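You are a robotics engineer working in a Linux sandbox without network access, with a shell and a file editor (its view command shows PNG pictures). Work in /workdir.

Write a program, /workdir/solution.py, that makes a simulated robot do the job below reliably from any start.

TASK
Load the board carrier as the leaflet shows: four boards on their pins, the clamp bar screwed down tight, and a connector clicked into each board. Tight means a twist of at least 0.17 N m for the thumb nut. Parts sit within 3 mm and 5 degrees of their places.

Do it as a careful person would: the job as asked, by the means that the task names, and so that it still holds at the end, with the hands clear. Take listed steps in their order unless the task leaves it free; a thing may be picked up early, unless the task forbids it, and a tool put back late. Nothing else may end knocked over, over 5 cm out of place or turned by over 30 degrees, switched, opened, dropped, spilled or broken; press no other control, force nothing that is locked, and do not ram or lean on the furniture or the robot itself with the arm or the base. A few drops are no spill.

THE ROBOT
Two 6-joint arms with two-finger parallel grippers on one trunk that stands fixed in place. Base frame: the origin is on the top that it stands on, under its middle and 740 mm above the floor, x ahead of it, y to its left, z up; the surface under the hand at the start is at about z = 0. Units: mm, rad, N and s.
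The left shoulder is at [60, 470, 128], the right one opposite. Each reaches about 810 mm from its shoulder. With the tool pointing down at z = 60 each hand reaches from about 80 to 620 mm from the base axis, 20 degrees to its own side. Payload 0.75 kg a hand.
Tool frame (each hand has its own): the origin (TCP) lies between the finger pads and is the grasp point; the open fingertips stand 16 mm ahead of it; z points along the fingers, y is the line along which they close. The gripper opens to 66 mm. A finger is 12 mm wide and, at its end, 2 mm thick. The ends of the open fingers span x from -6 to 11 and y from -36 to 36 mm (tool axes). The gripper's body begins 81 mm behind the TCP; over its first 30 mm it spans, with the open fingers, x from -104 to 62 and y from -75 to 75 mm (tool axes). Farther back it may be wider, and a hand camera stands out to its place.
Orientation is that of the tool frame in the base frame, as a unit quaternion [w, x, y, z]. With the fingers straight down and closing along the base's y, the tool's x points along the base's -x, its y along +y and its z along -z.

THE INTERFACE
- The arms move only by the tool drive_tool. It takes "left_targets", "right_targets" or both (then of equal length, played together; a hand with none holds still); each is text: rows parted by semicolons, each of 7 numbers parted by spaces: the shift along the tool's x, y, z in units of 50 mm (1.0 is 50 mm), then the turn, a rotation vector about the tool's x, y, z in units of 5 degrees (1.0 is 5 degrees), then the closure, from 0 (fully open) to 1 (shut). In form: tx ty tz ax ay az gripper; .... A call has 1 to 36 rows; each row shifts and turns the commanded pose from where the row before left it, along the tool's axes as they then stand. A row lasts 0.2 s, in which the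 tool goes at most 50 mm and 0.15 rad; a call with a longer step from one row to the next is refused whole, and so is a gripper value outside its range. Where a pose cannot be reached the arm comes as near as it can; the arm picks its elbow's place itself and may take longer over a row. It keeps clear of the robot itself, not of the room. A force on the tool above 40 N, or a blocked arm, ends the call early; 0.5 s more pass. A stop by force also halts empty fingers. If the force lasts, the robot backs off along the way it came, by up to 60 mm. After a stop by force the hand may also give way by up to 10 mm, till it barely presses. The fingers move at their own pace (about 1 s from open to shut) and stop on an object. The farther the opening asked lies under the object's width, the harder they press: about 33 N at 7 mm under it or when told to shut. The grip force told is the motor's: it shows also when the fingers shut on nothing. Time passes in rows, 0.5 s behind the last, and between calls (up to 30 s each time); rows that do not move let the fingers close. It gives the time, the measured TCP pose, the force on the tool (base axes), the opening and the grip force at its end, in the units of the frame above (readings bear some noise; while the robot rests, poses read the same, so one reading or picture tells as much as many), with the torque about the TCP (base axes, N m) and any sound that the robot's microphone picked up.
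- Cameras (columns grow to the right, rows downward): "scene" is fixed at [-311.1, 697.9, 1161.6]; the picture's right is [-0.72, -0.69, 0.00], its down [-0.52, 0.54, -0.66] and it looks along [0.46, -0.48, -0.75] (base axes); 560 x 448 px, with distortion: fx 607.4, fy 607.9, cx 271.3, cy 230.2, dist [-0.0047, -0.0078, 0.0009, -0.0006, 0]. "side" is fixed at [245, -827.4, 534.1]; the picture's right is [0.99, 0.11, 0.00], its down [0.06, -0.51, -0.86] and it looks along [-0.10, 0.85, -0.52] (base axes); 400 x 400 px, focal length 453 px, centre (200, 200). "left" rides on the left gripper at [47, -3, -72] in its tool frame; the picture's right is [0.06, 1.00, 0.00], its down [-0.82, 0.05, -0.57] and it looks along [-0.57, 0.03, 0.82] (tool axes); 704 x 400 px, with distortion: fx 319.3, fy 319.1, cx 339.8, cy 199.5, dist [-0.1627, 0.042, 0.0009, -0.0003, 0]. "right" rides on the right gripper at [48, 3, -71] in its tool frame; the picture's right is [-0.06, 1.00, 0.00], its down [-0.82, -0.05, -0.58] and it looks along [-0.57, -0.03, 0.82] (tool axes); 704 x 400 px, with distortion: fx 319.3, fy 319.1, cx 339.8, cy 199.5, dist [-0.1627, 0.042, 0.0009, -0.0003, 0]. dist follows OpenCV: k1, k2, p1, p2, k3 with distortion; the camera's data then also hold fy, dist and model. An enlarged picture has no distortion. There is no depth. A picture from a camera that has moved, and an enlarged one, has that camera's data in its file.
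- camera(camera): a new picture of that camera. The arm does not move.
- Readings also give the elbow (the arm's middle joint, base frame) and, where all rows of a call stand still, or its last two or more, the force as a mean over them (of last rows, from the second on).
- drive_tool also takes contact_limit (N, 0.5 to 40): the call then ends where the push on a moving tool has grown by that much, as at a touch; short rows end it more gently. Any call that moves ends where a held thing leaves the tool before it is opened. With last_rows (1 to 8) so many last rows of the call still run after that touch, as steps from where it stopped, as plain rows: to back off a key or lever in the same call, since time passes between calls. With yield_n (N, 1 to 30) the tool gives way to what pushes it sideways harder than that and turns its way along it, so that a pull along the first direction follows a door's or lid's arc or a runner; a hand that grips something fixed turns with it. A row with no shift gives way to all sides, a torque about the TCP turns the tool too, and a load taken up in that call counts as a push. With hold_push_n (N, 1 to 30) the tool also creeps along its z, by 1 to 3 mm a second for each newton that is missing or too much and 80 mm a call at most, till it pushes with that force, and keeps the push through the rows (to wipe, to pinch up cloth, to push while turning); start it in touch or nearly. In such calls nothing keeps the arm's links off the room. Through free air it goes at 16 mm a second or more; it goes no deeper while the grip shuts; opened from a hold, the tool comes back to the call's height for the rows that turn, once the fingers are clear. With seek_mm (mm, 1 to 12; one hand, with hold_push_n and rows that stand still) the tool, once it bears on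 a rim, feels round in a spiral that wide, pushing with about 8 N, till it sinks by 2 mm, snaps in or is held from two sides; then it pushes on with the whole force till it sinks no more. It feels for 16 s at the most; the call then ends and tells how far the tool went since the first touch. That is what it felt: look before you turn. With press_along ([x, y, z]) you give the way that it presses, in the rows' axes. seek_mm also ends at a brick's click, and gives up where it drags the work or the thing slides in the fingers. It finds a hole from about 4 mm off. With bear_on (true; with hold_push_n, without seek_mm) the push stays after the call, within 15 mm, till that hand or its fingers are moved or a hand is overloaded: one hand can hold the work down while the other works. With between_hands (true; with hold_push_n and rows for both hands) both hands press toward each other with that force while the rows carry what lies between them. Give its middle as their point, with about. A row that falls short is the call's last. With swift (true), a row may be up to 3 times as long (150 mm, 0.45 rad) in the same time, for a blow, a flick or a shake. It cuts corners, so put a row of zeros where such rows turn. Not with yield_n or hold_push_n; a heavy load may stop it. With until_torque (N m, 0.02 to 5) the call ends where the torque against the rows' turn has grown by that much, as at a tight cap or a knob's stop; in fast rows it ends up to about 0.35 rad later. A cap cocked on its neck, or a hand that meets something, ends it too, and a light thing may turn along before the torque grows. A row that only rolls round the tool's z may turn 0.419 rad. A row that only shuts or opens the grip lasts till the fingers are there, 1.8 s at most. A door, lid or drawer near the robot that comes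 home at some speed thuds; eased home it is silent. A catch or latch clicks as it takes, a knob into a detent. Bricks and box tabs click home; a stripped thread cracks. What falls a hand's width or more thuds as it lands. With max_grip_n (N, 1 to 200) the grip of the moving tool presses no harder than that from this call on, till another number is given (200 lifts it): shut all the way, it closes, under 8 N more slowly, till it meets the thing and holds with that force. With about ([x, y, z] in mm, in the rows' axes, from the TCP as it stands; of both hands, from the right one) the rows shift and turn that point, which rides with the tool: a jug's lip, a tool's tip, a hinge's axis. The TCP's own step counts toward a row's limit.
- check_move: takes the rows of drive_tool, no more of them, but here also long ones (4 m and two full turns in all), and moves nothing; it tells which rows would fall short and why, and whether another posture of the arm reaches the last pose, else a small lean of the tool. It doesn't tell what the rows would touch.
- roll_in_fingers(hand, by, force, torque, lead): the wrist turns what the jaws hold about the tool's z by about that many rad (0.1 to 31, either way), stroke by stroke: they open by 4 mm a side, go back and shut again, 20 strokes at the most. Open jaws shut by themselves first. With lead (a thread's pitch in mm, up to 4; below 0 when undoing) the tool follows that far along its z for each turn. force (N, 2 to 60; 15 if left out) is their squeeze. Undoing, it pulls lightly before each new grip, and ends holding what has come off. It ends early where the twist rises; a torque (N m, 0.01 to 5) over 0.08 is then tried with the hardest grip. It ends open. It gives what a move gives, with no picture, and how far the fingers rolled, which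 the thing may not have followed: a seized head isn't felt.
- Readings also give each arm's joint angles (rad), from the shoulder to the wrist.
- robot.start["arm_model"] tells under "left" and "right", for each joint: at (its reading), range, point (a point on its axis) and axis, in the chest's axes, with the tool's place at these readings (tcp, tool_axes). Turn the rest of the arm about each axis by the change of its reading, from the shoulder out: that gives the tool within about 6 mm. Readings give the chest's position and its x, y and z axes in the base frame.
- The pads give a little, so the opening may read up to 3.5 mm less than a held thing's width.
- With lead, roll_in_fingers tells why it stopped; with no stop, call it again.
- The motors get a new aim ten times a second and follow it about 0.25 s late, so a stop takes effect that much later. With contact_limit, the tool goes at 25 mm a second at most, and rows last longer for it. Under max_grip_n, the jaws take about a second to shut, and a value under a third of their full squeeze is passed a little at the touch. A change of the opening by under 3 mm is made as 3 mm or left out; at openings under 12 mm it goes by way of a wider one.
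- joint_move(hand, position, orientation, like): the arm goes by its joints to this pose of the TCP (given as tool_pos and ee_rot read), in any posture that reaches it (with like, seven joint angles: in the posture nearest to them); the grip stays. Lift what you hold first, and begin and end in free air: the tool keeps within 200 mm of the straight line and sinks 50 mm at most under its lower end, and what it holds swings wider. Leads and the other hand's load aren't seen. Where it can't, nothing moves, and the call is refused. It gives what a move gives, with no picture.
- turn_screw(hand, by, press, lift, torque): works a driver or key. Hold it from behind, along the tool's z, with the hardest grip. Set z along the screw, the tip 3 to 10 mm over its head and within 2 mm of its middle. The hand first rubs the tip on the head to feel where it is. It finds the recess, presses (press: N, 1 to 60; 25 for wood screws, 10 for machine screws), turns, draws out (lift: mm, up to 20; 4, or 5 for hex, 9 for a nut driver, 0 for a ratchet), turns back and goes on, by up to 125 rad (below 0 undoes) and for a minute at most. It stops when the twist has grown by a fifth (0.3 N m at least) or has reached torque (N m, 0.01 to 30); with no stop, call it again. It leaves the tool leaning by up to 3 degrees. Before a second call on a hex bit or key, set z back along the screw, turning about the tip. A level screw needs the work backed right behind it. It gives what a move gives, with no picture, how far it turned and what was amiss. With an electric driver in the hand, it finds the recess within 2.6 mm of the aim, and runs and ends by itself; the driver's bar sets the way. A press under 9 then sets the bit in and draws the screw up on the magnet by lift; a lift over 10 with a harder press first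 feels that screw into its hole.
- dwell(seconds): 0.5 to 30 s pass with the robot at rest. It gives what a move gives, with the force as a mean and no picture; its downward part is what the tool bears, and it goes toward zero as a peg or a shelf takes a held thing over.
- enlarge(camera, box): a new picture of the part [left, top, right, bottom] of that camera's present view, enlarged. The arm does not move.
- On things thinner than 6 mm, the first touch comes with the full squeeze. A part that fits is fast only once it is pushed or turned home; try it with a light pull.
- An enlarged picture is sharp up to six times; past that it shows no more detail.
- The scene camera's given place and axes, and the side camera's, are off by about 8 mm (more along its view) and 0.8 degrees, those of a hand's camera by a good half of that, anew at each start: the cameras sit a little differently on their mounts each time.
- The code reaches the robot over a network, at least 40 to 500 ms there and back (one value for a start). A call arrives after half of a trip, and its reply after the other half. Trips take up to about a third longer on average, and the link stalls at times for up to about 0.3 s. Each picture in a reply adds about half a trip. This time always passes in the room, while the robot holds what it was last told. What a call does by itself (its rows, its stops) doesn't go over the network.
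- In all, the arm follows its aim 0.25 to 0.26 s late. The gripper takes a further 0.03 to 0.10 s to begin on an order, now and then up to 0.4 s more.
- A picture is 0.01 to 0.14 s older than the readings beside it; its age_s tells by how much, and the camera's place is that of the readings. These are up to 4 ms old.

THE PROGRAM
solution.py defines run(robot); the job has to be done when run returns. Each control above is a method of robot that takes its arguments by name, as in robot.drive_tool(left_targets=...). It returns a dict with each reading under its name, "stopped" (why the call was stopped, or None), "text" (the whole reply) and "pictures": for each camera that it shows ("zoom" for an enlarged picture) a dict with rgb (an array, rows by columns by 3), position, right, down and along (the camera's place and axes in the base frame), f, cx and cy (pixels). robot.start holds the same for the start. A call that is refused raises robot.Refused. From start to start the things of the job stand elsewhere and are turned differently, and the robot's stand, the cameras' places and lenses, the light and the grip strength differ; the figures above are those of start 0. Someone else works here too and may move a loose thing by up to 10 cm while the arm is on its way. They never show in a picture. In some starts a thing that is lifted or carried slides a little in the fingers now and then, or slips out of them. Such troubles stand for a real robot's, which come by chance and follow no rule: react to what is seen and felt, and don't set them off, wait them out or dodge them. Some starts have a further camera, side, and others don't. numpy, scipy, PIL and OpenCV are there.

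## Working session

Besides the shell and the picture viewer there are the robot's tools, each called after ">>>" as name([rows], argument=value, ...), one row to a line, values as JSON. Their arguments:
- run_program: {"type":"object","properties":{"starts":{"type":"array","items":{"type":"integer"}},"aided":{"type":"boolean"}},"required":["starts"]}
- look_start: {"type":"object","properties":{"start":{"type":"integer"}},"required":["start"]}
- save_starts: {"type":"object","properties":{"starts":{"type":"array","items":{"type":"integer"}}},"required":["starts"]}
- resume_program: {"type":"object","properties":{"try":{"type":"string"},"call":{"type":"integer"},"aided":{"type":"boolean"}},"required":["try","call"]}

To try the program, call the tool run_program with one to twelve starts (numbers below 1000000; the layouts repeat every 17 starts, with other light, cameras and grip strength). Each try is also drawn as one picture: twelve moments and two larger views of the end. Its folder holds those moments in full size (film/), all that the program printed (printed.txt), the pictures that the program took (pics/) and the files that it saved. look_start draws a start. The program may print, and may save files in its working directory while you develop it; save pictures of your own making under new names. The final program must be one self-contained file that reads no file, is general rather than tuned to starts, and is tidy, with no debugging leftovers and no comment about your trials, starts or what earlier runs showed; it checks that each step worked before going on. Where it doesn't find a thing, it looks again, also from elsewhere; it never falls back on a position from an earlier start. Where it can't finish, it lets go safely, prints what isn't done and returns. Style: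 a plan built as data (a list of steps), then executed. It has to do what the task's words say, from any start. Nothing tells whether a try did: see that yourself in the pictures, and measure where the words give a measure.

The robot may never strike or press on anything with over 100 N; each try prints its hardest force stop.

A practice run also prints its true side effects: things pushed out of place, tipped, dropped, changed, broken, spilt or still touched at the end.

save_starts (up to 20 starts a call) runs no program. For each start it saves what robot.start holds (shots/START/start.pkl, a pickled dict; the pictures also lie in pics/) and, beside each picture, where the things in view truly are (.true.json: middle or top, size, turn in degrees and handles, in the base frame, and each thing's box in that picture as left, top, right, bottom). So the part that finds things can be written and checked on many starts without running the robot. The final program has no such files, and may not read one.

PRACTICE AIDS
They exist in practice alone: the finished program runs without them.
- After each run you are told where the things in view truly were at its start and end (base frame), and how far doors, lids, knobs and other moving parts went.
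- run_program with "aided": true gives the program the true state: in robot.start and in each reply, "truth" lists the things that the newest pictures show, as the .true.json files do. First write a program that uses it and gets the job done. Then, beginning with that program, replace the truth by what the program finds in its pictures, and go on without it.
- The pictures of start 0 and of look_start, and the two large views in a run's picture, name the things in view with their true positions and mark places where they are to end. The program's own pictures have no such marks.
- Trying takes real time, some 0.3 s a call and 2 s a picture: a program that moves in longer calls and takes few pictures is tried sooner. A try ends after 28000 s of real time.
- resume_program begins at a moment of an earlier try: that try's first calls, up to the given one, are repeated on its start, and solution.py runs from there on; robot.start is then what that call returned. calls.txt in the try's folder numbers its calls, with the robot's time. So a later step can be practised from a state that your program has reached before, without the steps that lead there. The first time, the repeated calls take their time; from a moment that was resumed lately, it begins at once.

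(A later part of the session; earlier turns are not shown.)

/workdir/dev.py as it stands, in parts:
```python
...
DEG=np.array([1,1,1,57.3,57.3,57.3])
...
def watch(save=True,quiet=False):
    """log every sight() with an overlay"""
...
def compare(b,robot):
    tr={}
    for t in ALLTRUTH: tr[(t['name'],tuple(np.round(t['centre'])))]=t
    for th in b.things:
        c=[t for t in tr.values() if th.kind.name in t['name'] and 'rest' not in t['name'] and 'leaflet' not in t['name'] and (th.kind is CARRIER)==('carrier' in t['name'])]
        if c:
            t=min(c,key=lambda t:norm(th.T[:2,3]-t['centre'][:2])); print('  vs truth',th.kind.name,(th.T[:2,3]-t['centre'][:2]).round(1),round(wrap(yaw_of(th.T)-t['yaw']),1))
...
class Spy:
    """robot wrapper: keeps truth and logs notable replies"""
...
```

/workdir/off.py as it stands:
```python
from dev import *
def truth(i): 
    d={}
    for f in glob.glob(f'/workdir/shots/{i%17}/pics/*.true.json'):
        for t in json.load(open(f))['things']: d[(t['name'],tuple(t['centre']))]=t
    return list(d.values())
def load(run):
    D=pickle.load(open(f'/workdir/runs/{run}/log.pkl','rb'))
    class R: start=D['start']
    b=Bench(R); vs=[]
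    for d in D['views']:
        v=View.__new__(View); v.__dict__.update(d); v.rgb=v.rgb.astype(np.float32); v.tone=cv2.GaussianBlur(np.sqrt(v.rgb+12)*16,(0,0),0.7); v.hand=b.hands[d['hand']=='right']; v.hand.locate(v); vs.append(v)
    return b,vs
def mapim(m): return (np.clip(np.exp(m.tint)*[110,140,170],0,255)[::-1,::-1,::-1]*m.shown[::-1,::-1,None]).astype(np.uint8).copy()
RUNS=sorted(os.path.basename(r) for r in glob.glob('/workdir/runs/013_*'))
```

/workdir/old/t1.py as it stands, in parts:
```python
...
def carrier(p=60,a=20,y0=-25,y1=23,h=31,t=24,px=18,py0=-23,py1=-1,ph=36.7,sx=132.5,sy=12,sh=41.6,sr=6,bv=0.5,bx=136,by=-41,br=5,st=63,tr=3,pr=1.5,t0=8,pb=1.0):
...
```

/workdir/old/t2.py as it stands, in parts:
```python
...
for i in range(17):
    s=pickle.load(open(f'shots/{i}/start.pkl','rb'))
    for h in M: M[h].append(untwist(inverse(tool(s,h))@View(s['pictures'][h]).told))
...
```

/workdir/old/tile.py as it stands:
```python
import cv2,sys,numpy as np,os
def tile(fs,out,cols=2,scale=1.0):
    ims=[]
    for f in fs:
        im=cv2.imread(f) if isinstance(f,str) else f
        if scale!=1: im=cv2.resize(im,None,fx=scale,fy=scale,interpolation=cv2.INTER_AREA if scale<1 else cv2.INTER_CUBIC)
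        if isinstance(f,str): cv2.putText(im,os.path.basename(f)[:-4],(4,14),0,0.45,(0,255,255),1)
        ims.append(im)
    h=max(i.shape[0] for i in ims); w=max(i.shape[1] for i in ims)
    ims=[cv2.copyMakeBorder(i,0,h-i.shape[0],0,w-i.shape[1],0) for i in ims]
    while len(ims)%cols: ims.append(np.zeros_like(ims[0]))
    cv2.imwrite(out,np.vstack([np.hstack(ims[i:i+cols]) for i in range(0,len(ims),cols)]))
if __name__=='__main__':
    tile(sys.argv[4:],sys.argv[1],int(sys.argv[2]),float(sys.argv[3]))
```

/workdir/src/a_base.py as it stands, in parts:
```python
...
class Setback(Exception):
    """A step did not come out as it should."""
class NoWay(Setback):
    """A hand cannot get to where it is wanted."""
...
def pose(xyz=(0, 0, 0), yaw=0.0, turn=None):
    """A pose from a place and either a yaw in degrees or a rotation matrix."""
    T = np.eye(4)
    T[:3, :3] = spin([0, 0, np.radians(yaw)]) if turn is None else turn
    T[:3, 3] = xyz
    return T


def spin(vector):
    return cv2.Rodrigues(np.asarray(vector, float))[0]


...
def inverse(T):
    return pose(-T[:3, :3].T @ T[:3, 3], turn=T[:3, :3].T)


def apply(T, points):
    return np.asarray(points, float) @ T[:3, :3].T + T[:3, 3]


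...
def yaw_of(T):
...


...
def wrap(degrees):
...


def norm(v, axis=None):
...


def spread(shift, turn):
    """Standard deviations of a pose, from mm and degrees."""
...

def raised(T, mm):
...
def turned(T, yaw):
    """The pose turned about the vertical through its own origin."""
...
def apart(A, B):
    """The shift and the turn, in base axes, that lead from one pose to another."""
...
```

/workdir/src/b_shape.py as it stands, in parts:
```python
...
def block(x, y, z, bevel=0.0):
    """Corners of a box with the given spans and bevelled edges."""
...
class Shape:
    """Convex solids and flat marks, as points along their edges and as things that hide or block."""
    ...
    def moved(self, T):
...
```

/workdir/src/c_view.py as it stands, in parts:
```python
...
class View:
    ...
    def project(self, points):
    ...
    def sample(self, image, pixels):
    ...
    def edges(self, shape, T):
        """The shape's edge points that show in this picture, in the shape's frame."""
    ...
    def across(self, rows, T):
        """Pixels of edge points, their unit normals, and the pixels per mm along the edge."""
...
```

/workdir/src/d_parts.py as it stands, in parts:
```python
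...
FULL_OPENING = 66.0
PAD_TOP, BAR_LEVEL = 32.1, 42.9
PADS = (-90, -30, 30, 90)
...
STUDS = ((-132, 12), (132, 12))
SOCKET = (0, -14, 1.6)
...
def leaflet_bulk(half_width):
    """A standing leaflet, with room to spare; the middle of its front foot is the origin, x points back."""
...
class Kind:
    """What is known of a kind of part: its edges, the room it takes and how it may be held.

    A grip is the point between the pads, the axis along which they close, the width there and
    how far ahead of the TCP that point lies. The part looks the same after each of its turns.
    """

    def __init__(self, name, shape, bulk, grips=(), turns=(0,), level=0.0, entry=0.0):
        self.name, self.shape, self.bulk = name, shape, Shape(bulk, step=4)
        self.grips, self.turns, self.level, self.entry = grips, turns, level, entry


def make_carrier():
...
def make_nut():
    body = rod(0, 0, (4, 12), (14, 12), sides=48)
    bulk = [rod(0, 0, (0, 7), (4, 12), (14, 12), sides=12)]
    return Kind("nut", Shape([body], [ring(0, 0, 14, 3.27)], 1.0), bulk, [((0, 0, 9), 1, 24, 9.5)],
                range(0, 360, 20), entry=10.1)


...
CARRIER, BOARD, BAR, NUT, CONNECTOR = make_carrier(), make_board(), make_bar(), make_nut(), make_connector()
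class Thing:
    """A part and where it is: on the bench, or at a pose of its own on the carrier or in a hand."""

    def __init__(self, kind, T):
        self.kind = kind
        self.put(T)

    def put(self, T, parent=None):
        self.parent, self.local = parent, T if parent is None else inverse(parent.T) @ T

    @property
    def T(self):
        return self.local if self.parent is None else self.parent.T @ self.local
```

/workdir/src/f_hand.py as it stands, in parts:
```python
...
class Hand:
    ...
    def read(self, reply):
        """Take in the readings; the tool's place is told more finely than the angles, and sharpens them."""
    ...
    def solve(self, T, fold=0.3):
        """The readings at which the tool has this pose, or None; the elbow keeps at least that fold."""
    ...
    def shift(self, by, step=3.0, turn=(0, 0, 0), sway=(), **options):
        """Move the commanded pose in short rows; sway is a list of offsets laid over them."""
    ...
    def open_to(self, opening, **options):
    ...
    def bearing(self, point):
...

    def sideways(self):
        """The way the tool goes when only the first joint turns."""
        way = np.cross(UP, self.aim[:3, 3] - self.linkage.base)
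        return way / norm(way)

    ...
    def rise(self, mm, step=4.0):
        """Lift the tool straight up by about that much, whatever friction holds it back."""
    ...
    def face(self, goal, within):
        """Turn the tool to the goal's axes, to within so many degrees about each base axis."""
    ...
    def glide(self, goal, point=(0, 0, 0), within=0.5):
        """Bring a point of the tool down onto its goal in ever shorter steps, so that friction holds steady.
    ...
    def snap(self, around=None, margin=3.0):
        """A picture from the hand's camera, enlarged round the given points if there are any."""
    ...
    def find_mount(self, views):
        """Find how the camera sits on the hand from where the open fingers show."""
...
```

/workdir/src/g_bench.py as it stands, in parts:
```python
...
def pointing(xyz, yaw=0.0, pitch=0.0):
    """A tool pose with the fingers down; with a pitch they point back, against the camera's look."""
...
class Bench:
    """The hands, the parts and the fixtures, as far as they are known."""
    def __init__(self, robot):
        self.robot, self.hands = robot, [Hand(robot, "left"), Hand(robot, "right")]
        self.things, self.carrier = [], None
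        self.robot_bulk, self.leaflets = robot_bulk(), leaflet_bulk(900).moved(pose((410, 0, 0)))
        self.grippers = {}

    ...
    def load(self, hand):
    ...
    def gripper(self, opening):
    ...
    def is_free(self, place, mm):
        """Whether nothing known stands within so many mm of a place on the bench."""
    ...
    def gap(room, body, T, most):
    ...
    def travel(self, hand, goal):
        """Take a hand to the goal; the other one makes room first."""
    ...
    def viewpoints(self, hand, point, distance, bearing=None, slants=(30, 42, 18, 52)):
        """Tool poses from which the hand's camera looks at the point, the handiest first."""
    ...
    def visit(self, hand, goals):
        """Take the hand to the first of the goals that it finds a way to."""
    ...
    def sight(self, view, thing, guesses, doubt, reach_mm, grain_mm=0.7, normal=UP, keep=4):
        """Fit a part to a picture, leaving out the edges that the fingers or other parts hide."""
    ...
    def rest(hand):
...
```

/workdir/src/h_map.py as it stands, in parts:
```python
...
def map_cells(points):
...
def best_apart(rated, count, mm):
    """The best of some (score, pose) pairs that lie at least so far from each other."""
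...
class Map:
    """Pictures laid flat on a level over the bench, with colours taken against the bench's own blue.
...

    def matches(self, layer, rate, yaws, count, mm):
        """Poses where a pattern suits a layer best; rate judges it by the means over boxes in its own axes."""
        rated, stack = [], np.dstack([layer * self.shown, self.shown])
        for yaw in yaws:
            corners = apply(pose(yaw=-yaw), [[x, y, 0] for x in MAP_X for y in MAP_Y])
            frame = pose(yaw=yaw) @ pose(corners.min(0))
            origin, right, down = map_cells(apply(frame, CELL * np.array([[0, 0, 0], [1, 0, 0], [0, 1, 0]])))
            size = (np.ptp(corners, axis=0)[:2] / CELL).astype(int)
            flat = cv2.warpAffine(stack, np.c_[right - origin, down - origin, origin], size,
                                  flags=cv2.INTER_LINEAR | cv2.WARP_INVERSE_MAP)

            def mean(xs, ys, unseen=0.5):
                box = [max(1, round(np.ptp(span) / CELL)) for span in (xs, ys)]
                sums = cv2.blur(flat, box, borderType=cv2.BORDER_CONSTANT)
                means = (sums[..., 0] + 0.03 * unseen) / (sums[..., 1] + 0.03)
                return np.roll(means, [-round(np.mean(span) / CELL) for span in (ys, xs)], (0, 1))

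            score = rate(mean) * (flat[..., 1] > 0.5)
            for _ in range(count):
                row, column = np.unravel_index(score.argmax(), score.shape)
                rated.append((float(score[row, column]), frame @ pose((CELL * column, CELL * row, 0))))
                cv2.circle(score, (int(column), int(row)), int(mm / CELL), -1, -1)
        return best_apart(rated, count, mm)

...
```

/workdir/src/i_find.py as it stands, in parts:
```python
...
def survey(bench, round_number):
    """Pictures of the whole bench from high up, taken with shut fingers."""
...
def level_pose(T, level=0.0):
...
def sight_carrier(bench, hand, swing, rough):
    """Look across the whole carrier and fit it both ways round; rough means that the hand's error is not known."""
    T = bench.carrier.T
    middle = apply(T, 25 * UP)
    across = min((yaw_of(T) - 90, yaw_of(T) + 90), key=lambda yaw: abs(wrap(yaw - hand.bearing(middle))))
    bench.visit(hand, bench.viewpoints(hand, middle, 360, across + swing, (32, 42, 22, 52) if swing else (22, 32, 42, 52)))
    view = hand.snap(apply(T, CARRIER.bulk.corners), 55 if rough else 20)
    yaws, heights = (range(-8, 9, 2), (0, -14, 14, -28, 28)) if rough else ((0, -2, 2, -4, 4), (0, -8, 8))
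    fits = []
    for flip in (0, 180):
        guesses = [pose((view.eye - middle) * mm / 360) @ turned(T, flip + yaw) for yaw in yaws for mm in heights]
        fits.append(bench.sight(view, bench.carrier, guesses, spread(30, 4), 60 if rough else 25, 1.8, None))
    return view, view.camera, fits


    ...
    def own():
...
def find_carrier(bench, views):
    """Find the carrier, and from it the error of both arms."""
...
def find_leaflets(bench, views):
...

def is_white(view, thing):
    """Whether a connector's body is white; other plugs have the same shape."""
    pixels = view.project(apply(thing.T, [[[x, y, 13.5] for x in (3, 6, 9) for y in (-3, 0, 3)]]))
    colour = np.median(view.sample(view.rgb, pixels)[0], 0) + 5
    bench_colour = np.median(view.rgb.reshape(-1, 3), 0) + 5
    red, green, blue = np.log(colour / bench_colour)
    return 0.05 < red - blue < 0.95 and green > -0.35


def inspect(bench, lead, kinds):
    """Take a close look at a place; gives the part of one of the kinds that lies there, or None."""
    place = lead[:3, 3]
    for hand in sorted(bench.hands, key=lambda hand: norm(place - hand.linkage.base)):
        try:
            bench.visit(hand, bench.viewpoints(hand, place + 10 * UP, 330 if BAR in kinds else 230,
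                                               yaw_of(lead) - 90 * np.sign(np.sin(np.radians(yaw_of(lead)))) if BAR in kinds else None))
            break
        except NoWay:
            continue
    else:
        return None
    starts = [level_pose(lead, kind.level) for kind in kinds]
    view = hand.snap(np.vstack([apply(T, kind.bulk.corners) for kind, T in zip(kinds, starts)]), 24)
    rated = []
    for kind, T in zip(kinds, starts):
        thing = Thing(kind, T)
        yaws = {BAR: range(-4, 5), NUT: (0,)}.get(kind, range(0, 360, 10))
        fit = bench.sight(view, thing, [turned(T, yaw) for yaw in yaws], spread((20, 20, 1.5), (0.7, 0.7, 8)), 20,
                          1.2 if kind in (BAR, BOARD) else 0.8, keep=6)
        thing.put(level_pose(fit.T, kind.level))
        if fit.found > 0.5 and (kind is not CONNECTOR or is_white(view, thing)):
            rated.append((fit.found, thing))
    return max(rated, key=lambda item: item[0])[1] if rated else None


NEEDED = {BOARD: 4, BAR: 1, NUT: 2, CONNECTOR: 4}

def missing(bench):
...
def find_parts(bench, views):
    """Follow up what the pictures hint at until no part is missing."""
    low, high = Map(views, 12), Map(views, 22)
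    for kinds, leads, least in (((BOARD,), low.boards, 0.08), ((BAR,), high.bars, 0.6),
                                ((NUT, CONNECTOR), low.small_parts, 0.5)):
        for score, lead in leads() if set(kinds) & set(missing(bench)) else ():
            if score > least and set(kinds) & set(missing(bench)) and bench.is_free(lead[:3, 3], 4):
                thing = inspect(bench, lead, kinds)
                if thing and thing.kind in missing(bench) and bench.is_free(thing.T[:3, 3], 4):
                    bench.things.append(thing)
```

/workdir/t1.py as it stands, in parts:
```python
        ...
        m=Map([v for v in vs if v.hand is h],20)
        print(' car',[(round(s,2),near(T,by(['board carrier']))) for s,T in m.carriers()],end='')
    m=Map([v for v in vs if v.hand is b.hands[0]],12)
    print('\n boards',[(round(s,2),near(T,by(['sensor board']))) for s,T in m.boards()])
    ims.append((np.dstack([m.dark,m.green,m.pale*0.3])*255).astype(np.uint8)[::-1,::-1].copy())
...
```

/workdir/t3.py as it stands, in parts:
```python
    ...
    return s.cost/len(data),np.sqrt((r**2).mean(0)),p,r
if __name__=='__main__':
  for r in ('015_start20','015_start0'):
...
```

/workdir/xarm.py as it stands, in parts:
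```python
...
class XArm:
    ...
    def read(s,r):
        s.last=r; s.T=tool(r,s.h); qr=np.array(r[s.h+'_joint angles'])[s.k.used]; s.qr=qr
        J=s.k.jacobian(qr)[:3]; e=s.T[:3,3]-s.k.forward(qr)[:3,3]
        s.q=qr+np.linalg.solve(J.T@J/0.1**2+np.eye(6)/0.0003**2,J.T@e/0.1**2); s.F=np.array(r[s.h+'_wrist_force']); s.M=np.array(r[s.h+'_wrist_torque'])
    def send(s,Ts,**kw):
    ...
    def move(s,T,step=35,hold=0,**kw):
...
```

View /workdir/v/a.png

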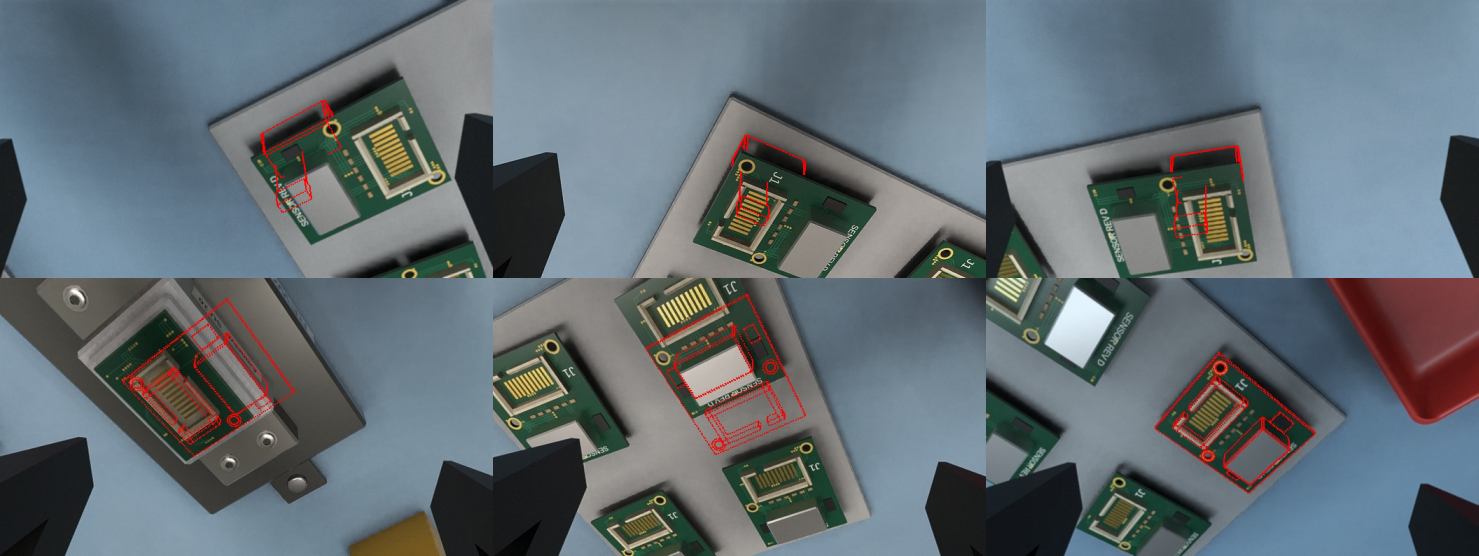

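```bash
cd /workdir && python3 - <<'E'
s=open('src/i_find.py').read()
a=s.index('def is_white('); b=s.index('NEEDED =')
s=s[:a]+'''def is_white(view, thing):
    """Whether a connector's body is white; other plugs have the same shape."""
    pixels = view.project(apply(thing.T, [[[x, y, 14] for x in (3, 6, 9) for y in (-3, 0, 3)]]))
    colour = np.median(view.sample(view.rgb, pixels)[0], 0) + 5
    red, green, blue = np.log(colour / (np.median(view.rgb.reshape(-1, 3), 0) + 5))
    return 0.03 < red - blue < 0.65 and green > -0.15


def inspect(bench, lead, kinds):
    """Take a close look at a place; gives the part of one of the kinds that lies there, or None."""
    place, long = lead[:3, 3], BAR in kinds
    for hand in sorted(bench.hands, key=lambda hand: norm(place - hand.linkage.base)):
        try:
            bench.visit(hand, bench.viewpoints(hand, place + 10 * UP, 330 if long else 230,
                                               hand.across(lead) if long else None))
            break
        except NoWay:
            continue
    else:
        return None
    things, reach = [Thing(kind, level_pose(lead, kind.level)) for kind in kinds], 35 if BOARD in kinds else 20
    view, rated = hand.snap(np.vstack([thing.corners for thing in things]), reach + 4), [(0, None)]
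    for thing in things:
        yaws = {BAR: range(-4, 5), NUT: (0,)}.get(thing.kind, range(0, 360, 10))
        fit = bench.sight(view, thing, [turned(thing.T, yaw) for yaw in yaws], spread((reach, reach, 2), (0.7, 0.7, 8)),
                          reach, 0.8 if NUT in kinds else 1.2, keep=6)
        thing.put(level_pose(fit.T, thing.kind.level))
        if fit.found > 0.42 and fit.length > thing.kind.outline and (thing.kind is not CONNECTOR or is_white(view, thing)):
            rated.append((fit.found, thing))
    return max(rated, key=lambda item: item[0])[1]


'''+s[b:]
s=s.replace("and bench.is_free(lead[:3, 3], 4):","and bench.is_free(lead[:3, 3], 10):")
s=s.replace('''    across = min((yaw_of(T) - 90, yaw_of(T) + 90), key=lambda yaw: abs(wrap(yaw - hand.bearing(middle))))
    bench.visit(hand, bench.viewpoints(hand, middle, 360, across + swing, (32, 42, 22, 52) if swing else (22, 32, 42, 52)))''',
'''    slants = (32, 42, 22, 52) if swing else (22, 32, 42, 52)
    bench.visit(hand, bench.viewpoints(hand, middle, 360, hand.across(T) + swing, slants))''')
s=s.replace("hand.snap(apply(T, CARRIER.bulk.corners),","hand.snap(bench.carrier.corners,")
s=s.replace('''    low, high = Map(views, 12), Map(views, 22)
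''','''    low, high = Map(views, 12), Map(views, 22)
    bench.map = low
''')
open('src/i_find.py','w').write(s)

s=open('src/f_hand.py').read()
s=s.replace('''    def sideways(self):''','''    def across(self, T):
        """The bearing square to a pose's x that lies nearer to the arm's own."""
        return min((yaw_of(T) - 90, yaw_of(T) + 90), key=lambda yaw: abs(wrap(yaw - self.bearing(T[:3, 3]))))

    def sideways(self):''')
open('src/f_hand.py','w').write(s)

s=open('src/h_map.py').read()
s=s.replace('''    def matches(''','''    def is_bare(self, place, mm):
        """Whether the bench showed bare all round a place."""
        (left, top), (right, bottom) = (map_cells(place + side * mm).astype(int) for side in (-1, 1))
        return np.maximum(self.foreign, 1 - self.shown)[top:bottom, left:right].mean() < 0.04

    def matches(''')
open('src/h_map.py','w').write(s)

s=open('src/d_parts.py').read()
s=s.replace('''    how far ahead of the TCP that point lies. The part looks the same after each of its turns.
''','''    how far ahead of the TCP that point lies. The part looks the same after each of its turns.
    It lies at its level over the bench, and meets its seat so far above it as its entry says.
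''').replace('''        self.grips, self.turns, self.level, self.entry = grips, turns, level, entry
''','''        self.grips, self.turns, self.level, self.entry = grips, turns, level, entry
        self.outline = 0.6 * shape.edges(np.array([100, 100, 300.0]))[:, 6].sum()
''').replace("range(0, 360, 20), entry=10.1","range(0, 360, 30), entry=10.1")
s=s.rstrip()+'''

    @property
    def corners(self):
        return apply(self.T, self.kind.bulk.corners)
'''
open('src/d_parts.py','w').write(s)
s=open('src/g_bench.py').read()
s=s.replace("self.things, self.carrier = [], None","self.things, self.carrier, self.map = [], None, None")
open('src/g_bench.py','w').write(s)
E
cat > src/j_plan.py <<'E'


# ---------------------------------------------------------------- choosing a hand and a hold

class Seat:
    """Where a part is to go: a pose on another part, or on the bench."""

    def __init__(self, parent, local, upright=False):
        self.parent, self.local, self.upright = parent, local, upright

    @property
    def T(self):
        return self.local if self.parent is None else self.parent.T @ self.local


class Hold:
    """The tool's pose in a part's frame, and the width between the pads."""

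    def __init__(self, grip, flip, lean):
        point, axis, self.width, depth = grip
        self.local, self.lean = pointing((0, 0, 0), flip + 90 * (axis == 0), lean), lean
        self.local[:3, 3] = point - depth * self.local[:3, 2]


class Move:
    """One way to carry a part to a seat: which hand, how it holds, and how the part is turned at either end."""

    def __init__(self, price, hand, hold, pick_turn, seat_turn):
        self.price, self.hand, self.hold, self.pick_turn, self.seat_turn = price, hand, hold, pick_turn, seat_turn


def widest_opening(bench, room, T, width):
    """The opening round a part that leaves the most to spare on both sides of the fingers, and that margin."""
    options = []
    for spare in (8, 5, 3):
        opening = min(width + 2 * spare, FULL_OPENING)
        options.append((min((opening - width) / 2, room.gap(bench.gripper(opening)[1], T, spare)), opening))
        if options[-1][0] >= spare:
            break
    return max(options)[::-1]


def strain(bench, hand, room, T, width):
    """How awkward it is for a hand to hold a part at this tool pose; infinite where it cannot."""
    angles = hand.solve(T, 0.4)
    if angles is None or hand.solve(raised(T, 45), 0.25) is None:
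        return np.inf
    margin = widest_opening(bench, room, T, width)[1]
    if margin < 1.2 or room.gap(bench.gripper(width)[1], raised(T, 35), 3) < 3:
        return np.inf
    stretch = max(0.0, 0.95 - (angles[2] - hand.linkage.crook))
    return 6 * stretch ** 2 + 2 * max(0.0, 1 - margin / 4) + 3 * max(0.0, abs(angles[5]) - 2.5) + max(0.0, 0.7 - angles[4])


def moves(bench, thing, start, seat):
    """The ways to carry a part from a pose to a seat, the best first."""
    kind, room, found = thing.kind, bench.room([thing]), []
    for hand, (index, grip), flip in itertools.product(bench.hands, enumerate(kind.grips), (0, 180)):
        for lean in (0,) if seat.upright else (0, 12, -12, 24, -24):
            hold = Hold(grip, flip, lean)
            price = 0.05 * abs(lean) + 0.3 * index + 0.2 * (flip > 0)
            if (found and price > min(move.price for move in found) + 1) or (flip and 180 in kind.turns):
                continue
            ends = []
            for T in (seat.T, start):
                ends.append(min((strain(bench, hand, room, T @ pose(yaw=turn) @ hold.local, hold.width), turn)
                                for turn in kind.turns))
                if ends[-1][0] == np.inf:
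                    break
            else:
                found.append(Move(price + ends[0][0] + ends[1][0], hand, hold, ends[1][1], ends[0][1]))
    return sorted(found, key=lambda move: move.price)


def is_taken(bench, seat):
    return any(thing.parent is seat.parent and norm(apart(thing.T, seat.T)[:2]) < 15 for thing in bench.things)


def stopovers(bench, thing, seat):
    """Places where one hand may leave a part for the other: free pads for a board, else bare bench."""
    if thing.kind is BOARD:
        pads = [Seat(bench.carrier, pose((x, 0, PAD_TOP))) for x in PADS]
        return [pad for pad in pads if not is_taken(bench, pad) and norm(apart(pad.T, seat.T)[:2]) > 15]
    places = [np.array([x, y, 0.0]) for x in range(110, 400, 20) for y in range(-160, 161, 20)]
    places.sort(key=lambda place: max(norm(place - hand.linkage.base) for hand in bench.hands))
    places = best_apart([(-k, pose(place)) for k, place in enumerate(places)
                         if bench.map.is_bare(place, 28) and bench.is_free(place, 45)], 5, 50)
    return [Seat(None, turned(T, yaw_of(seat.T))) for _, T in places]


def next_leg(bench, thing, seat):
    """The seat that a part goes to next, and the move that takes it there."""
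    options = [(move.price, seat, move) for move in moves(bench, thing, thing.T, seat)[:1]]
    if not options or options[0][0] > 3.5:
        for stop in stopovers(bench, thing, seat):
            first = moves(bench, thing, thing.T, stop)
            second = first and moves(bench, thing, stop.T, seat)
            if second:
                options.append((3 + first[0].price + second[0].price, stop, first[0]))
    if not options:
        raise NoWay(f"neither hand can take the {thing.kind.name} to its place")
    return min(options, key=lambda option: option[0])[1:]
E
cat > t5.py <<'E'
from off import *
KN={'board carrier':CARRIER,'sensor board':BOARD,'clamp bar':BAR,'thumb nut':NUT,'sensor connector':CONNECTOR}
LEAF={0:(559,0,0),8:(618,-116,0)}
def mk(i):
    class R: start=pickle.load(open(f'shots/{i}/start.pkl','rb'))
    b=Bench(R); tr=truth(i); feet=[]; occ=[]
    for t in tr:
        T=pose((*t['centre'][:2],0),t['yaw'])
        if t['name'] in KN:
            k=KN[t['name']]; th=Thing(k,raised(T,k.level)); b.things.append(th)
            if k is CARRIER: b.carrier=th
        if 'leaflet' in t['name']: feet.append(turned(T,90)@pose((-96,0,0)))
        occ.append((T,np.array(t['size'][:2])/2))
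    if i in LEAF: feet.append(pose(LEAF[i])@pose((-96,0,0)))
    b.leaflets=sum((leaflet_bulk(222).moved(T) for T in feet),Shape())
    class M:
        def is_bare(s,p,mm): return all(np.any(np.abs(apply(inverse(T),p)[:2])>h+mm) for T,h in occ)
    b.map=M(); return b
if __name__=='__main__':
  for i in range(17):
    b=mk(i); t=time.time(); out=[]; of=lambda k:[x for x in b.things if x.kind is k and x.parent is None]
    n=[len(of(k)) for k in (BOARD,BAR,NUT,CONNECTOR)]
    def do(k,seat):
        if not of(k): out.append('none'); return
        th=min(of(k),key=lambda x:norm(apart(x.T,seat.T)[:2]))
        s=k.name[:3]
        for _ in range(3):
            try: st,m=next_leg(b,th,seat)
            except NoWay: s+=':NOWAY'; th.put(seat.T,seat.parent); break
            s+=f':{m.hand.name[0]}{m.hold.width}/{m.hold.lean}/{m.price:.1f}'; th.put(st.T,st.parent)
            if st is seat: break
        out.append(s); return th
    bs=[do(BOARD,s) for s in sorted([Seat(b.carrier,pose((x,0,PAD_TOP))) for x in PADS],key=lambda s:s.T[1,3])]
    do(BAR,Seat(b.carrier,pose((0,12,42))))
    for x,y in STUDS: do(NUT,Seat(b.carrier,pose((x,y,52)),True))
    for bd in bs:
        if bd: do(CONNECTOR,Seat(bd,pose(SOCKET)))
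    print(i,n,' '.join(out),round(time.time()-t))
E
python3 t5.py
```

```text
0 [4, 1, 2, 4] boa:r54/24/3.5 boa:l44/0/1.6 boa:l44/0/0.3 boa:l54/0/0.6 bar:r16/0/0.0 nut:r24/0/0.0:l24/0/0.0 nut:r24/0/0.0 con:r24/0/1.0 con:r24/0/0.3 con:r24/0/0.5 con:r24/-12/1.1 3
1 [4, 1, 2, 4] boa:l54/-12/3.0 boa:l44/0/0.6 boa:l44/0/0.3 boa:l54/0/0.6 bar:r16/0/0.4 nut:l24/0/0.0 nut:r24/0/0.0 con:r24/0/1.0 con:r12/0/1.6 con:r24/0/0.7 con:r12/0/0.2:l24/0/1.0 2
2 [4, 1, 2, 4] boa:l54/24/3.4 boa:l44/0/0.9 boa:l44/0/0.3 boa:l54/0/0.6 bar:r16/12/0.7 nut:r24/12/0.7:l24/0/0.0 nut:r24/0/0.0 con:r24/12/1.1 con:r24/0/0.3 con:r24/0/0.9 con:r24/24/3.5 4
3 [4, 1, 2, 4] boa:l54/12/3.3 boa:l44/0/1.0 boa:l44/0/0.3 boa:l54/0/0.6 bar:r16/12/0.9 nut:r24/0/0.0 nut:l24/0/0.0 con:r24/0/1.0 con:r12/24/2.6:r24/0/0.5 con:r24/0/0.3 con:r24/0/1.7 2
4 [4, 1, 2, 4] boa:l54/0/1.6 boa:l44/0/0.3 boa:l44/0/0.3 boa:l54/0/0.6 bar:l16/0/0.3 nut:r24/12/0.6:l24/0/0.0 nut:r24/0/0.0 con:r24/0/1.0 con:r24/0/0.5 con:r24/0/0.7 con:r24/0/0.3:l24/0/1.0 5
5 [4, 1, 2, 4] boa:l54/0/0.9 boa:l44/0/0.3 boa:l44/0/0.3 boa:l54/0/0.8 bar:l16/0/0.2 nut:r24/0/0.0 nut:r24/0/0.0:l24/0/0.0 con:l24/0/1.1 con:r24/0/0.5 con:r24/0/0.5 con:r12/0/0.0:l24/0/1.0 4
6 [4, 1, 2, 4] boa:l54/-12/2.9 boa:l44/0/0.5 boa:l44/0/0.3 boa:l54/0/0.8 bar:r16/0/0.0 nut:r24/0/0.0 nut:r24/0/0.9 con:r24/0/1.0 con:r24/0/0.3 con:r24/0/0.5 con:r24/0/1.3 1
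7 [4, 1, 2, 4] boa:l54/0/0.6 boa:l44/0/0.3 boa:l44/0/0.3 boa:l54/0/0.6 bar:l16/0/0.0 nut:r24/0/0.0:l24/0/0.0 nut:r24/0/0.0 con:r24/0/1.0 con:r24/0/0.4 con:r24/12/1.4 con:r24/24/2.1:l24/0/1.0 5
8 [4, 1, 2, 4] boa:r54/24/3.5 boa:l54/-12/3.1:r54/0/0.9 boa:l54/24/4.5 boa:l54/-12/2.7 bar:r16/0/0.0 nut:r24/0/0.0 nut:r24/0/0.0 con:r24/0/1.0 con:r24/12/1.1 con:r24/0/0.3 con:r24/0/1.0 2
9 [4, 1, 2, 4] boa:r54/0/0.8 boa:r44/0/0.5 boa:r44/0/0.8 boa:r54/0/2.2 bar:r16/0/0.0 nut:r24/24/2.2:r24/0/0.0 nut:r24/0/0.0 con:r24/12/1.2 con:r24/0/0.5 con:r24/0/0.5 con:r12/0/1.4 3
10 [4, 1, 2, 4] boa:l54/24/3.7 boa:l44/0/1.0 boa:l44/0/0.3 boa:l54/0/0.6 bar:r16/0/0.3 nut:l24/0/1.2 nut:r24/0/0.0 con:r24/0/1.0 con:r24/0/0.3 con:r24/0/0.3 con:r12/0/2.8 2
11 [4, 1, 2, 4] boa:l54/-12/2.8 boa:l44/0/0.5 boa:l44/0/0.3 boa:l54/0/0.6 bar:r16/0/0.1 nut:r24/12/0.6:l24/0/0.0 nut:r24/0/0.0 con:r24/0/1.0 con:r24/0/0.3 con:r24/12/1.1 con:r12/0/0.2:l24/0/1.0 4
12 [4, 1, 2, 4] boa:l54/-12/2.7 boa:l44/0/0.5 boa:l44/0/0.3 boa:l54/0/0.6 bar:r16/-12/0.7 nut:r24/0/0.0:l24/0/0.0 nut:r24/12/0.6:r24/0/0.0 con:r24/0/1.0 con:r24/0/0.3 con:l24/12/0.9 con:r24/0/1.8 5
13 [4, 1, 2, 4] boa:l54/24/3.3 boa:l44/0/1.4 boa:l44/0/0.3 boa:l54/0/0.6 bar:r16/-24/3.1 nut:r24/0/0.0 nut:r24/0/0.0:l24/0/0.0 con:r24/12/1.1 con:r24/0/0.3 con:r24/-12/1.2 con:r24/12/1.1:l24/0/1.0 4
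14 [4, 1, 2, 4] boa:l54/24/4.4 boa:l44/0/1.7 boa:l44/0/0.3 boa:l54/0/0.6 bar:r16/0/0.3 nut:l24/0/0.1 nut:r24/0/0.0 con:r24/0/1.0 con:r24/0/0.3 con:r24/0/0.3 con:NOWAY 2
15 [4, 1, 2, 4] boa:l54/12/2.6 boa:l44/0/0.4 boa:l44/0/0.3 boa:l54/0/0.7 bar:l16/0/0.0 nut:r24/0/0.0 nut:r24/0/0.0 con:r24/12/1.1 con:r24/0/0.5 con:r24/0/0.5 con:r24/0/1.1 2
16 [4, 1, 2, 4] boa:r54/24/4.8 boa:l54/0/0.9:r54/0/1.1 boa:l54/-12/2.9 boa:l54/0/0.9 bar:r16/0/0.0 nut:r24/0/0.0 nut:r24/0/0.0 con:r24/12/1.1 con:r24/0/0.3 con:r24/12/1.1 con:r24/0/1.0 2
```

```bash
cd /workdir && cat > src/k_skills.py <<'E'


# ---------------------------------------------------------------- picking up and putting down

class Lost(Setback):
    """A part is not where it was thought to be."""


def seen(fit, thing):
    if fit.found < 0.35 or fit.length < 0.3 * min(thing.kind.outline, 500):
        raise Lost(f"the {thing.kind.name} is not seen where it should be")
    return fit.T


def see_resting(bench, view, thing, reach):
    """Bring a resting part's pose up to date from a picture."""
    yaws = (0,) if reach < 4 or thing.kind in (NUT, BAR, CARRIER) else (0, -4, 4)
    guesses = [raised(turned(thing.T, yaw), mm) for yaw in yaws for mm in ((0, -2.5, 2.5) if reach >= 4 else (0,))]
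    fit = bench.sight(view, thing, guesses, spread((reach, reach, 2.5), (0.4, 0.4, 3)), reach, 0.6 if reach >= 4 else 0.3)
    thing.put(seen(fit, thing), thing.parent)


def see_held(bench, view, thing, loosely):
    """Find how a part sits in the fingers; it may have slid, or swung about the line between the pads."""
    T = view.tool @ thing.local
    swings = (0, -5, 5, -10, 10) if loosely and thing.kind is not BAR else (0,)
    pivot = view.tool @ pose((0, 0, 10))
    guesses = [pivot @ pose(turn=spin([0, np.radians(swing), 0])) @ inverse(pivot) @ T for swing in swings]
    doubt = spread((2, 0.7, 2), (1.5, 4, 2)) * (1 if loosely else 0.5)
    across = thing.local[:3, :3].T ** 2
    doubt = np.sqrt(np.r_[across @ doubt[:3] ** 2, across @ doubt[3:] ** 2])
    fit = bench.sight(view, thing, guesses, doubt, 5 if loosely else 2, 0.4 if loosely else 0.3, None)
    thing.local = inverse(view.tool) @ seen(fit, thing)


def check_grip(hand, thing, width):
    if not width - 4.5 < hand.opening < width + 2:
        raise Lost(f"the {thing.kind.name} is not in the {hand.name} hand")


def pick(bench, thing, move):
    hand, hold = move.hand, move.hold

    def goal():
        return thing.T @ pose(yaw=move.pick_turn) @ hold.local

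    opening, _ = widest_opening(bench, bench.room([thing]), goal(), hold.width)
    hand.open_to(max(opening, 40))
    bench.travel(hand, raised(goal(), 45))
    see_resting(bench, hand.snap(thing.corners, 14), thing, 12)
    hand.open_to(opening)
    hand.face(goal(), 1)
    hand.glide(raised(goal(), 20), within=1.2)
    see_resting(bench, hand.snap(thing.corners, 4), thing, 3)
    if not hand.glide(goal(), within=0.8):
        raise Setback(f"the {hand.name} hand did not get round the {thing.kind.name}")
    hand.open_to(0)
    check_grip(hand, thing, hold.width)
    thing.put(thing.T @ pose(yaw=move.pick_turn), hand)
    hand.rise(35)
    check_grip(hand, thing, hold.width)


def seat_surroundings(thing, seat):
    if thing.kind is BAR:
        return np.vstack([thing.corners, seat.parent.corners])
    wide = {BOARD: 50, NUT: 30, CONNECTOR: 24}[thing.kind]
    return np.vstack([thing.corners, apply(seat.T, block((-wide, wide), (-wide, wide), (-3, 0)))])


def line_up(bench, thing, seat, move):
    """Bring a held part to just over its seat, by pictures that show both."""
    hand, kind = move.hand, thing.kind
    target = Seat(seat.parent, seat.local @ pose(yaw=move.seat_turn))

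    def goal(height):
        return raised(target.T, kind.entry + height) @ inverse(thing.local)

    def look(first):
        check_grip(hand, thing, move.hold.width)
        view = hand.snap(seat_surroundings(thing, seat), 4)
        see_held(bench, view, thing, first)
        if seat.parent:
            see_resting(bench, view, seat.parent, 12 if first else 3)

    bench.travel(hand, goal(25))
    look(True)
    for attempt in range(4):
        hand.face(goal(0), (0.5, 0.5, 0.15) if kind is BAR else (1, 1, 0.5))
        hand.glide(goal(2.5), thing.local[:3, 3], 0.3)
        look(False)
        feet = apart_at_feet(thing, target)
        print('   line up', attempt, round(feet, 2), apart(target.T, thing.T) * DEG)
        if feet < 0.6:
            break
        if attempt < 3:
            hand.rise(7)
    return target


def apart_at_feet(thing, seat):
    """How far aside of their places the holes or corners of a part lie, at the most."""
    feet = {BOARD: PINS, BAR: ((-132, 0), (132, 0)), NUT: ((0, 0),), CONNECTOR: ((-12, 0), (12, 0))}[thing.kind]
    feet = np.c_[feet, np.zeros(len(feet))]
    return norm((apply(thing.T, feet) - apply(seat.T, feet))[:, :2], 1).max()


def height_over(thing, seat):
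    return thing.T[2, 3] - seat.T[2, 3]


def lower(hand, thing, seat):
    """Let a part down till it bears; says how high over its seat it stopped."""
    pushed = 0.0
    for _ in range(14):
        height = height_over(thing, seat)
        step = np.clip(0.6 * height + 1, 1.5, 5)
        aside = apart(thing.T, seat.T)[:2] * (0.6 if pushed < 1 else 0)
        hand.shift(np.r_[aside, -step], 1.0)
        sunk = height - height_over(thing, seat)
        pushed = max(0.0, pushed + step - sunk) if sunk < 0.5 else 0.0
        print('      lower', round(step, 1), round(sunk, 2), (apart(seat.T, thing.T) * DEG).round(2), hand.reply[hand.name + '_wrist_force'])
        if pushed > 4 or height_over(thing, seat) < -1.5:
            break
    return height_over(thing, seat)


def let_go(bench, thing, seat, move):
    hand = move.hand
    opening, _ = widest_opening(bench, bench.room([thing]), hand.T, move.hold.width)
    hand.open_to(opening)
    thing.put(seat.T, seat.parent)
    hand.rise(38)


def put(bench, thing, seat, move):
    hand = move.hand
    target = line_up(bench, thing, seat, move)
    lower(hand, thing, target)
    let_go(bench, thing, target, move)
    view = hand.snap(seat_surroundings(thing, seat), 4)
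    if seat.parent:
        see_resting(bench, view, seat.parent, 3)
    see_resting(bench, view, thing, 4)
    print('   seated', apart(target.T, thing.T) * DEG)
E
cat > solution.py <<'E'
import sys; sys.path.insert(0,'/workdir')
from dev import *
import dev
def run(robot):
    sys.stdout=open('log.txt','w',buffering=1); t=time.time(); robot=Spy(robot)
    b=Bench(robot)
    for h in sorted(b.hands,key=lambda h:abs(h.T[1,3])): b.travel(h,b.rest(h))
    for h in b.hands: h.find_mount([h.plain,h.snap()])
    views=survey(b,0); find_carrier(b,views); find_leaflets(b,views); find_parts(b,views)
    if missing(b): find_parts(b,survey(b,1))
    print('missing',[k.name for k in missing(b)],time.time()-t); compare(b,robot); watch()
    of=lambda k:[x for x in b.things if x.kind is k and x.parent is None]
    def do(k,seat):
        th=min(of(k),key=lambda x:norm(apart(x.T,seat.T)[:2]))
        for _ in range(3):
            st,m=next_leg(b,th,seat); print('==',k.name,m.hand.name,m.hold.width,m.hold.lean,robot.n)
            pick(b,th,m); put(b,th,st,m); print([t for t in robot.truth if k.name in t['name'] and norm(th.T[:2,3]-t['centre'][:2])<20])
            if st is seat: return th
    bs=[do(BOARD,s) for s in sorted([Seat(b.carrier,pose((x,0,PAD_TOP))) for x in PADS],key=lambda s:s.T[1,3])]
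    do(BAR,Seat(b.carrier,pose((0,12,41))))
    print(time.time()-t)
E
python3 -c "import dev"
```

```text
(no output)
```

>>> run_program(starts=[22,18], aided=true)

```text
start 22: the program ran to its end; ended at 815 s after 441 calls; force stops 0; side effects: none; picture: runs/017_start22/film.png
truly, at the start (base frame, mm): board carrier middle [180.0, 32.0, 31.0], turned 107.0 degrees; sensor board middle [328.0, 344.0, 17.0], turned -94.0 degrees; sensor board middle [321.0, 270.0, 17.0], turned -99.0 degrees; sensor board middle [412.0, 336.0, 17.0], turned -97.0 degrees; sensor board middle [405.0, 262.0, 17.0], turned -93.0 degrees; clamp bar middle [435.0, 60.0, 17.0], turned -89.0 degrees; sensor connector middle [215.0, -240.0, 19.0], turned -57.0 degrees; sensor connector middle [368.0, -171.0, 19.0], turned 73.0 degrees; sensor connector middle [331.0, 90.0, 19.0], turned -177.0 degrees; sensor connector middle [323.0, -196.0, 19.0], turned 116.0 degrees; thumb nut middle [303.0, -297.0, 7.0], turned -32.0 degrees; thumb nut middle [473.0, -343.0, 7.0], turned 115.0 degrees; bar rest middle [435.0, 60.0, 6.0], turned -89.0 degrees; board rest middle [367.0, 303.0, 6.0], turned -96.0 degrees; carrier leaflet middle [595.0, 25.0, 133.0], turned -96.0 degrees; red scrap tray middle [315.0, 510.0, 15.0], turned -90.0 degrees
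truly, at the end (base frame, mm): board carrier middle [180.0, 32.0, 31.0], turned 107.0 degrees; sensor board middle [171.0, 61.0, 37.0], turned 106.0 degrees; sensor board middle [206.0, -55.0, 37.0], turned 107.0 degrees; sensor board middle [154.0, 118.0, 37.0], turned 107.0 degrees; sensor board middle [189.0, 0.0, 42.0], turned 106.0 degrees; clamp bar middle [169.0, 28.0, 50.0], turned -73.0 degrees; sensor connector middle [215.0, -240.0, 19.0], turned -57.0 degrees; sensor connector middle [368.0, -171.0, 19.0], turned 73.0 degrees; sensor connector middle [331.0, 90.0, 19.0], turned -177.0 degrees; sensor connector middle [323.0, -196.0, 19.0], turned 116.0 degrees; thumb nut middle [303.0, -297.0, 7.0], turned -32.0 degrees; thumb nut middle [473.0, -343.0, 7.0], turned 115.0 degrees; bar rest middle [435.0, 60.0, 6.0], turned -89.0 degrees; board rest middle [367.0, 303.0, 6.0], turned -96.0 degrees; carrier leaflet middle [595.0, 25.0, 133.0], turned -96.0 degrees

start 18: the program ran to its end; ended at 845 s after 433 calls; force stops 0; side effects: none; picture: runs/017_start18/film.png
truly, at the start (base frame, mm): board carrier middle [302.0, -3.0, 31.0], turned -93.0 degrees; sensor board middle [251.0, 310.0, 17.0], turned -91.0 degrees; sensor board middle [247.0, 237.0, 17.0], turned -96.0 degrees; sensor board middle [335.0, 306.0, 17.0], turned -94.0 degrees; sensor board middle [331.0, 232.0, 17.0], turned -90.0 degrees; clamp bar middle [429.0, -47.0, 17.0], turned -89.0 degrees; sensor connector middle [257.0, -264.0, 19.0], turned 126.0 degrees; sensor connector middle [175.0, -45.0, 19.0], turned 115.0 degrees; sensor connector middle [360.0, -296.0, 19.0], turned -72.0 degrees; sensor connector middle [359.0, -253.0, 19.0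], turned -89.0 degrees; thumb nut middle [187.0, 103.0, 7.0], turned -153.0 degrees; thumb nut middle [173.0, -247.0, 7.0], turned 109.0 degrees; bar rest middle [429.0, -47.0, 6.0], turned -89.0 degrees; board rest middle [291.0, 271.0, 6.0], turned -93.0 degrees; carrier leaflet middle [612.0, -90.0, 133.0], turned -92.0 degrees; red scrap tray middle [315.0, 460.0, 15.0], turned -90.0 degrees
truly, at the end (base frame, mm): board carrier middle [302.0, -3.0, 31.0], turned -93.0 degrees; sensor board middle [307.0, 87.0, 37.0], turned -93.0 degrees; sensor board middle [301.0, -33.0, 37.0], turned -93.0 degrees; sensor board middle [303.0, 27.0, 37.0], turned -93.0 degrees; sensor board middle [296.0, -90.0, 41.0], turned -93.0 degrees; clamp bar middle [313.0, 1.0, 66.0], turned 87.0 degrees; sensor connector middle [257.0, -264.0, 19.0], turned 126.0 degrees; sensor connector middle [175.0, -45.0, 19.0], turned 115.0 degrees; sensor connector middle [360.0, -296.0, 19.0], turned -72.0 degrees; sensor connector middle [359.0, -253.0, 19.0], turned -89.0 degrees; thumb nut middle [187.0, 103.0, 7.0], turned -153.0 degrees; thumb nut middle [173.0, -247.0, 7.0], turned 109.0 degrees; bar rest middle [429.0, -47.0, 6.0], turned -89.0 degrees; red scrap tray middle [315.0, 460.0, 15.0], turned -90.0 degrees; board rest middle [291.0, 271.0, 6.0], turned -93.0 degrees; carrier leaflet middle [612.0, -90.0, 133.0], turned -92.0 degrees
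```

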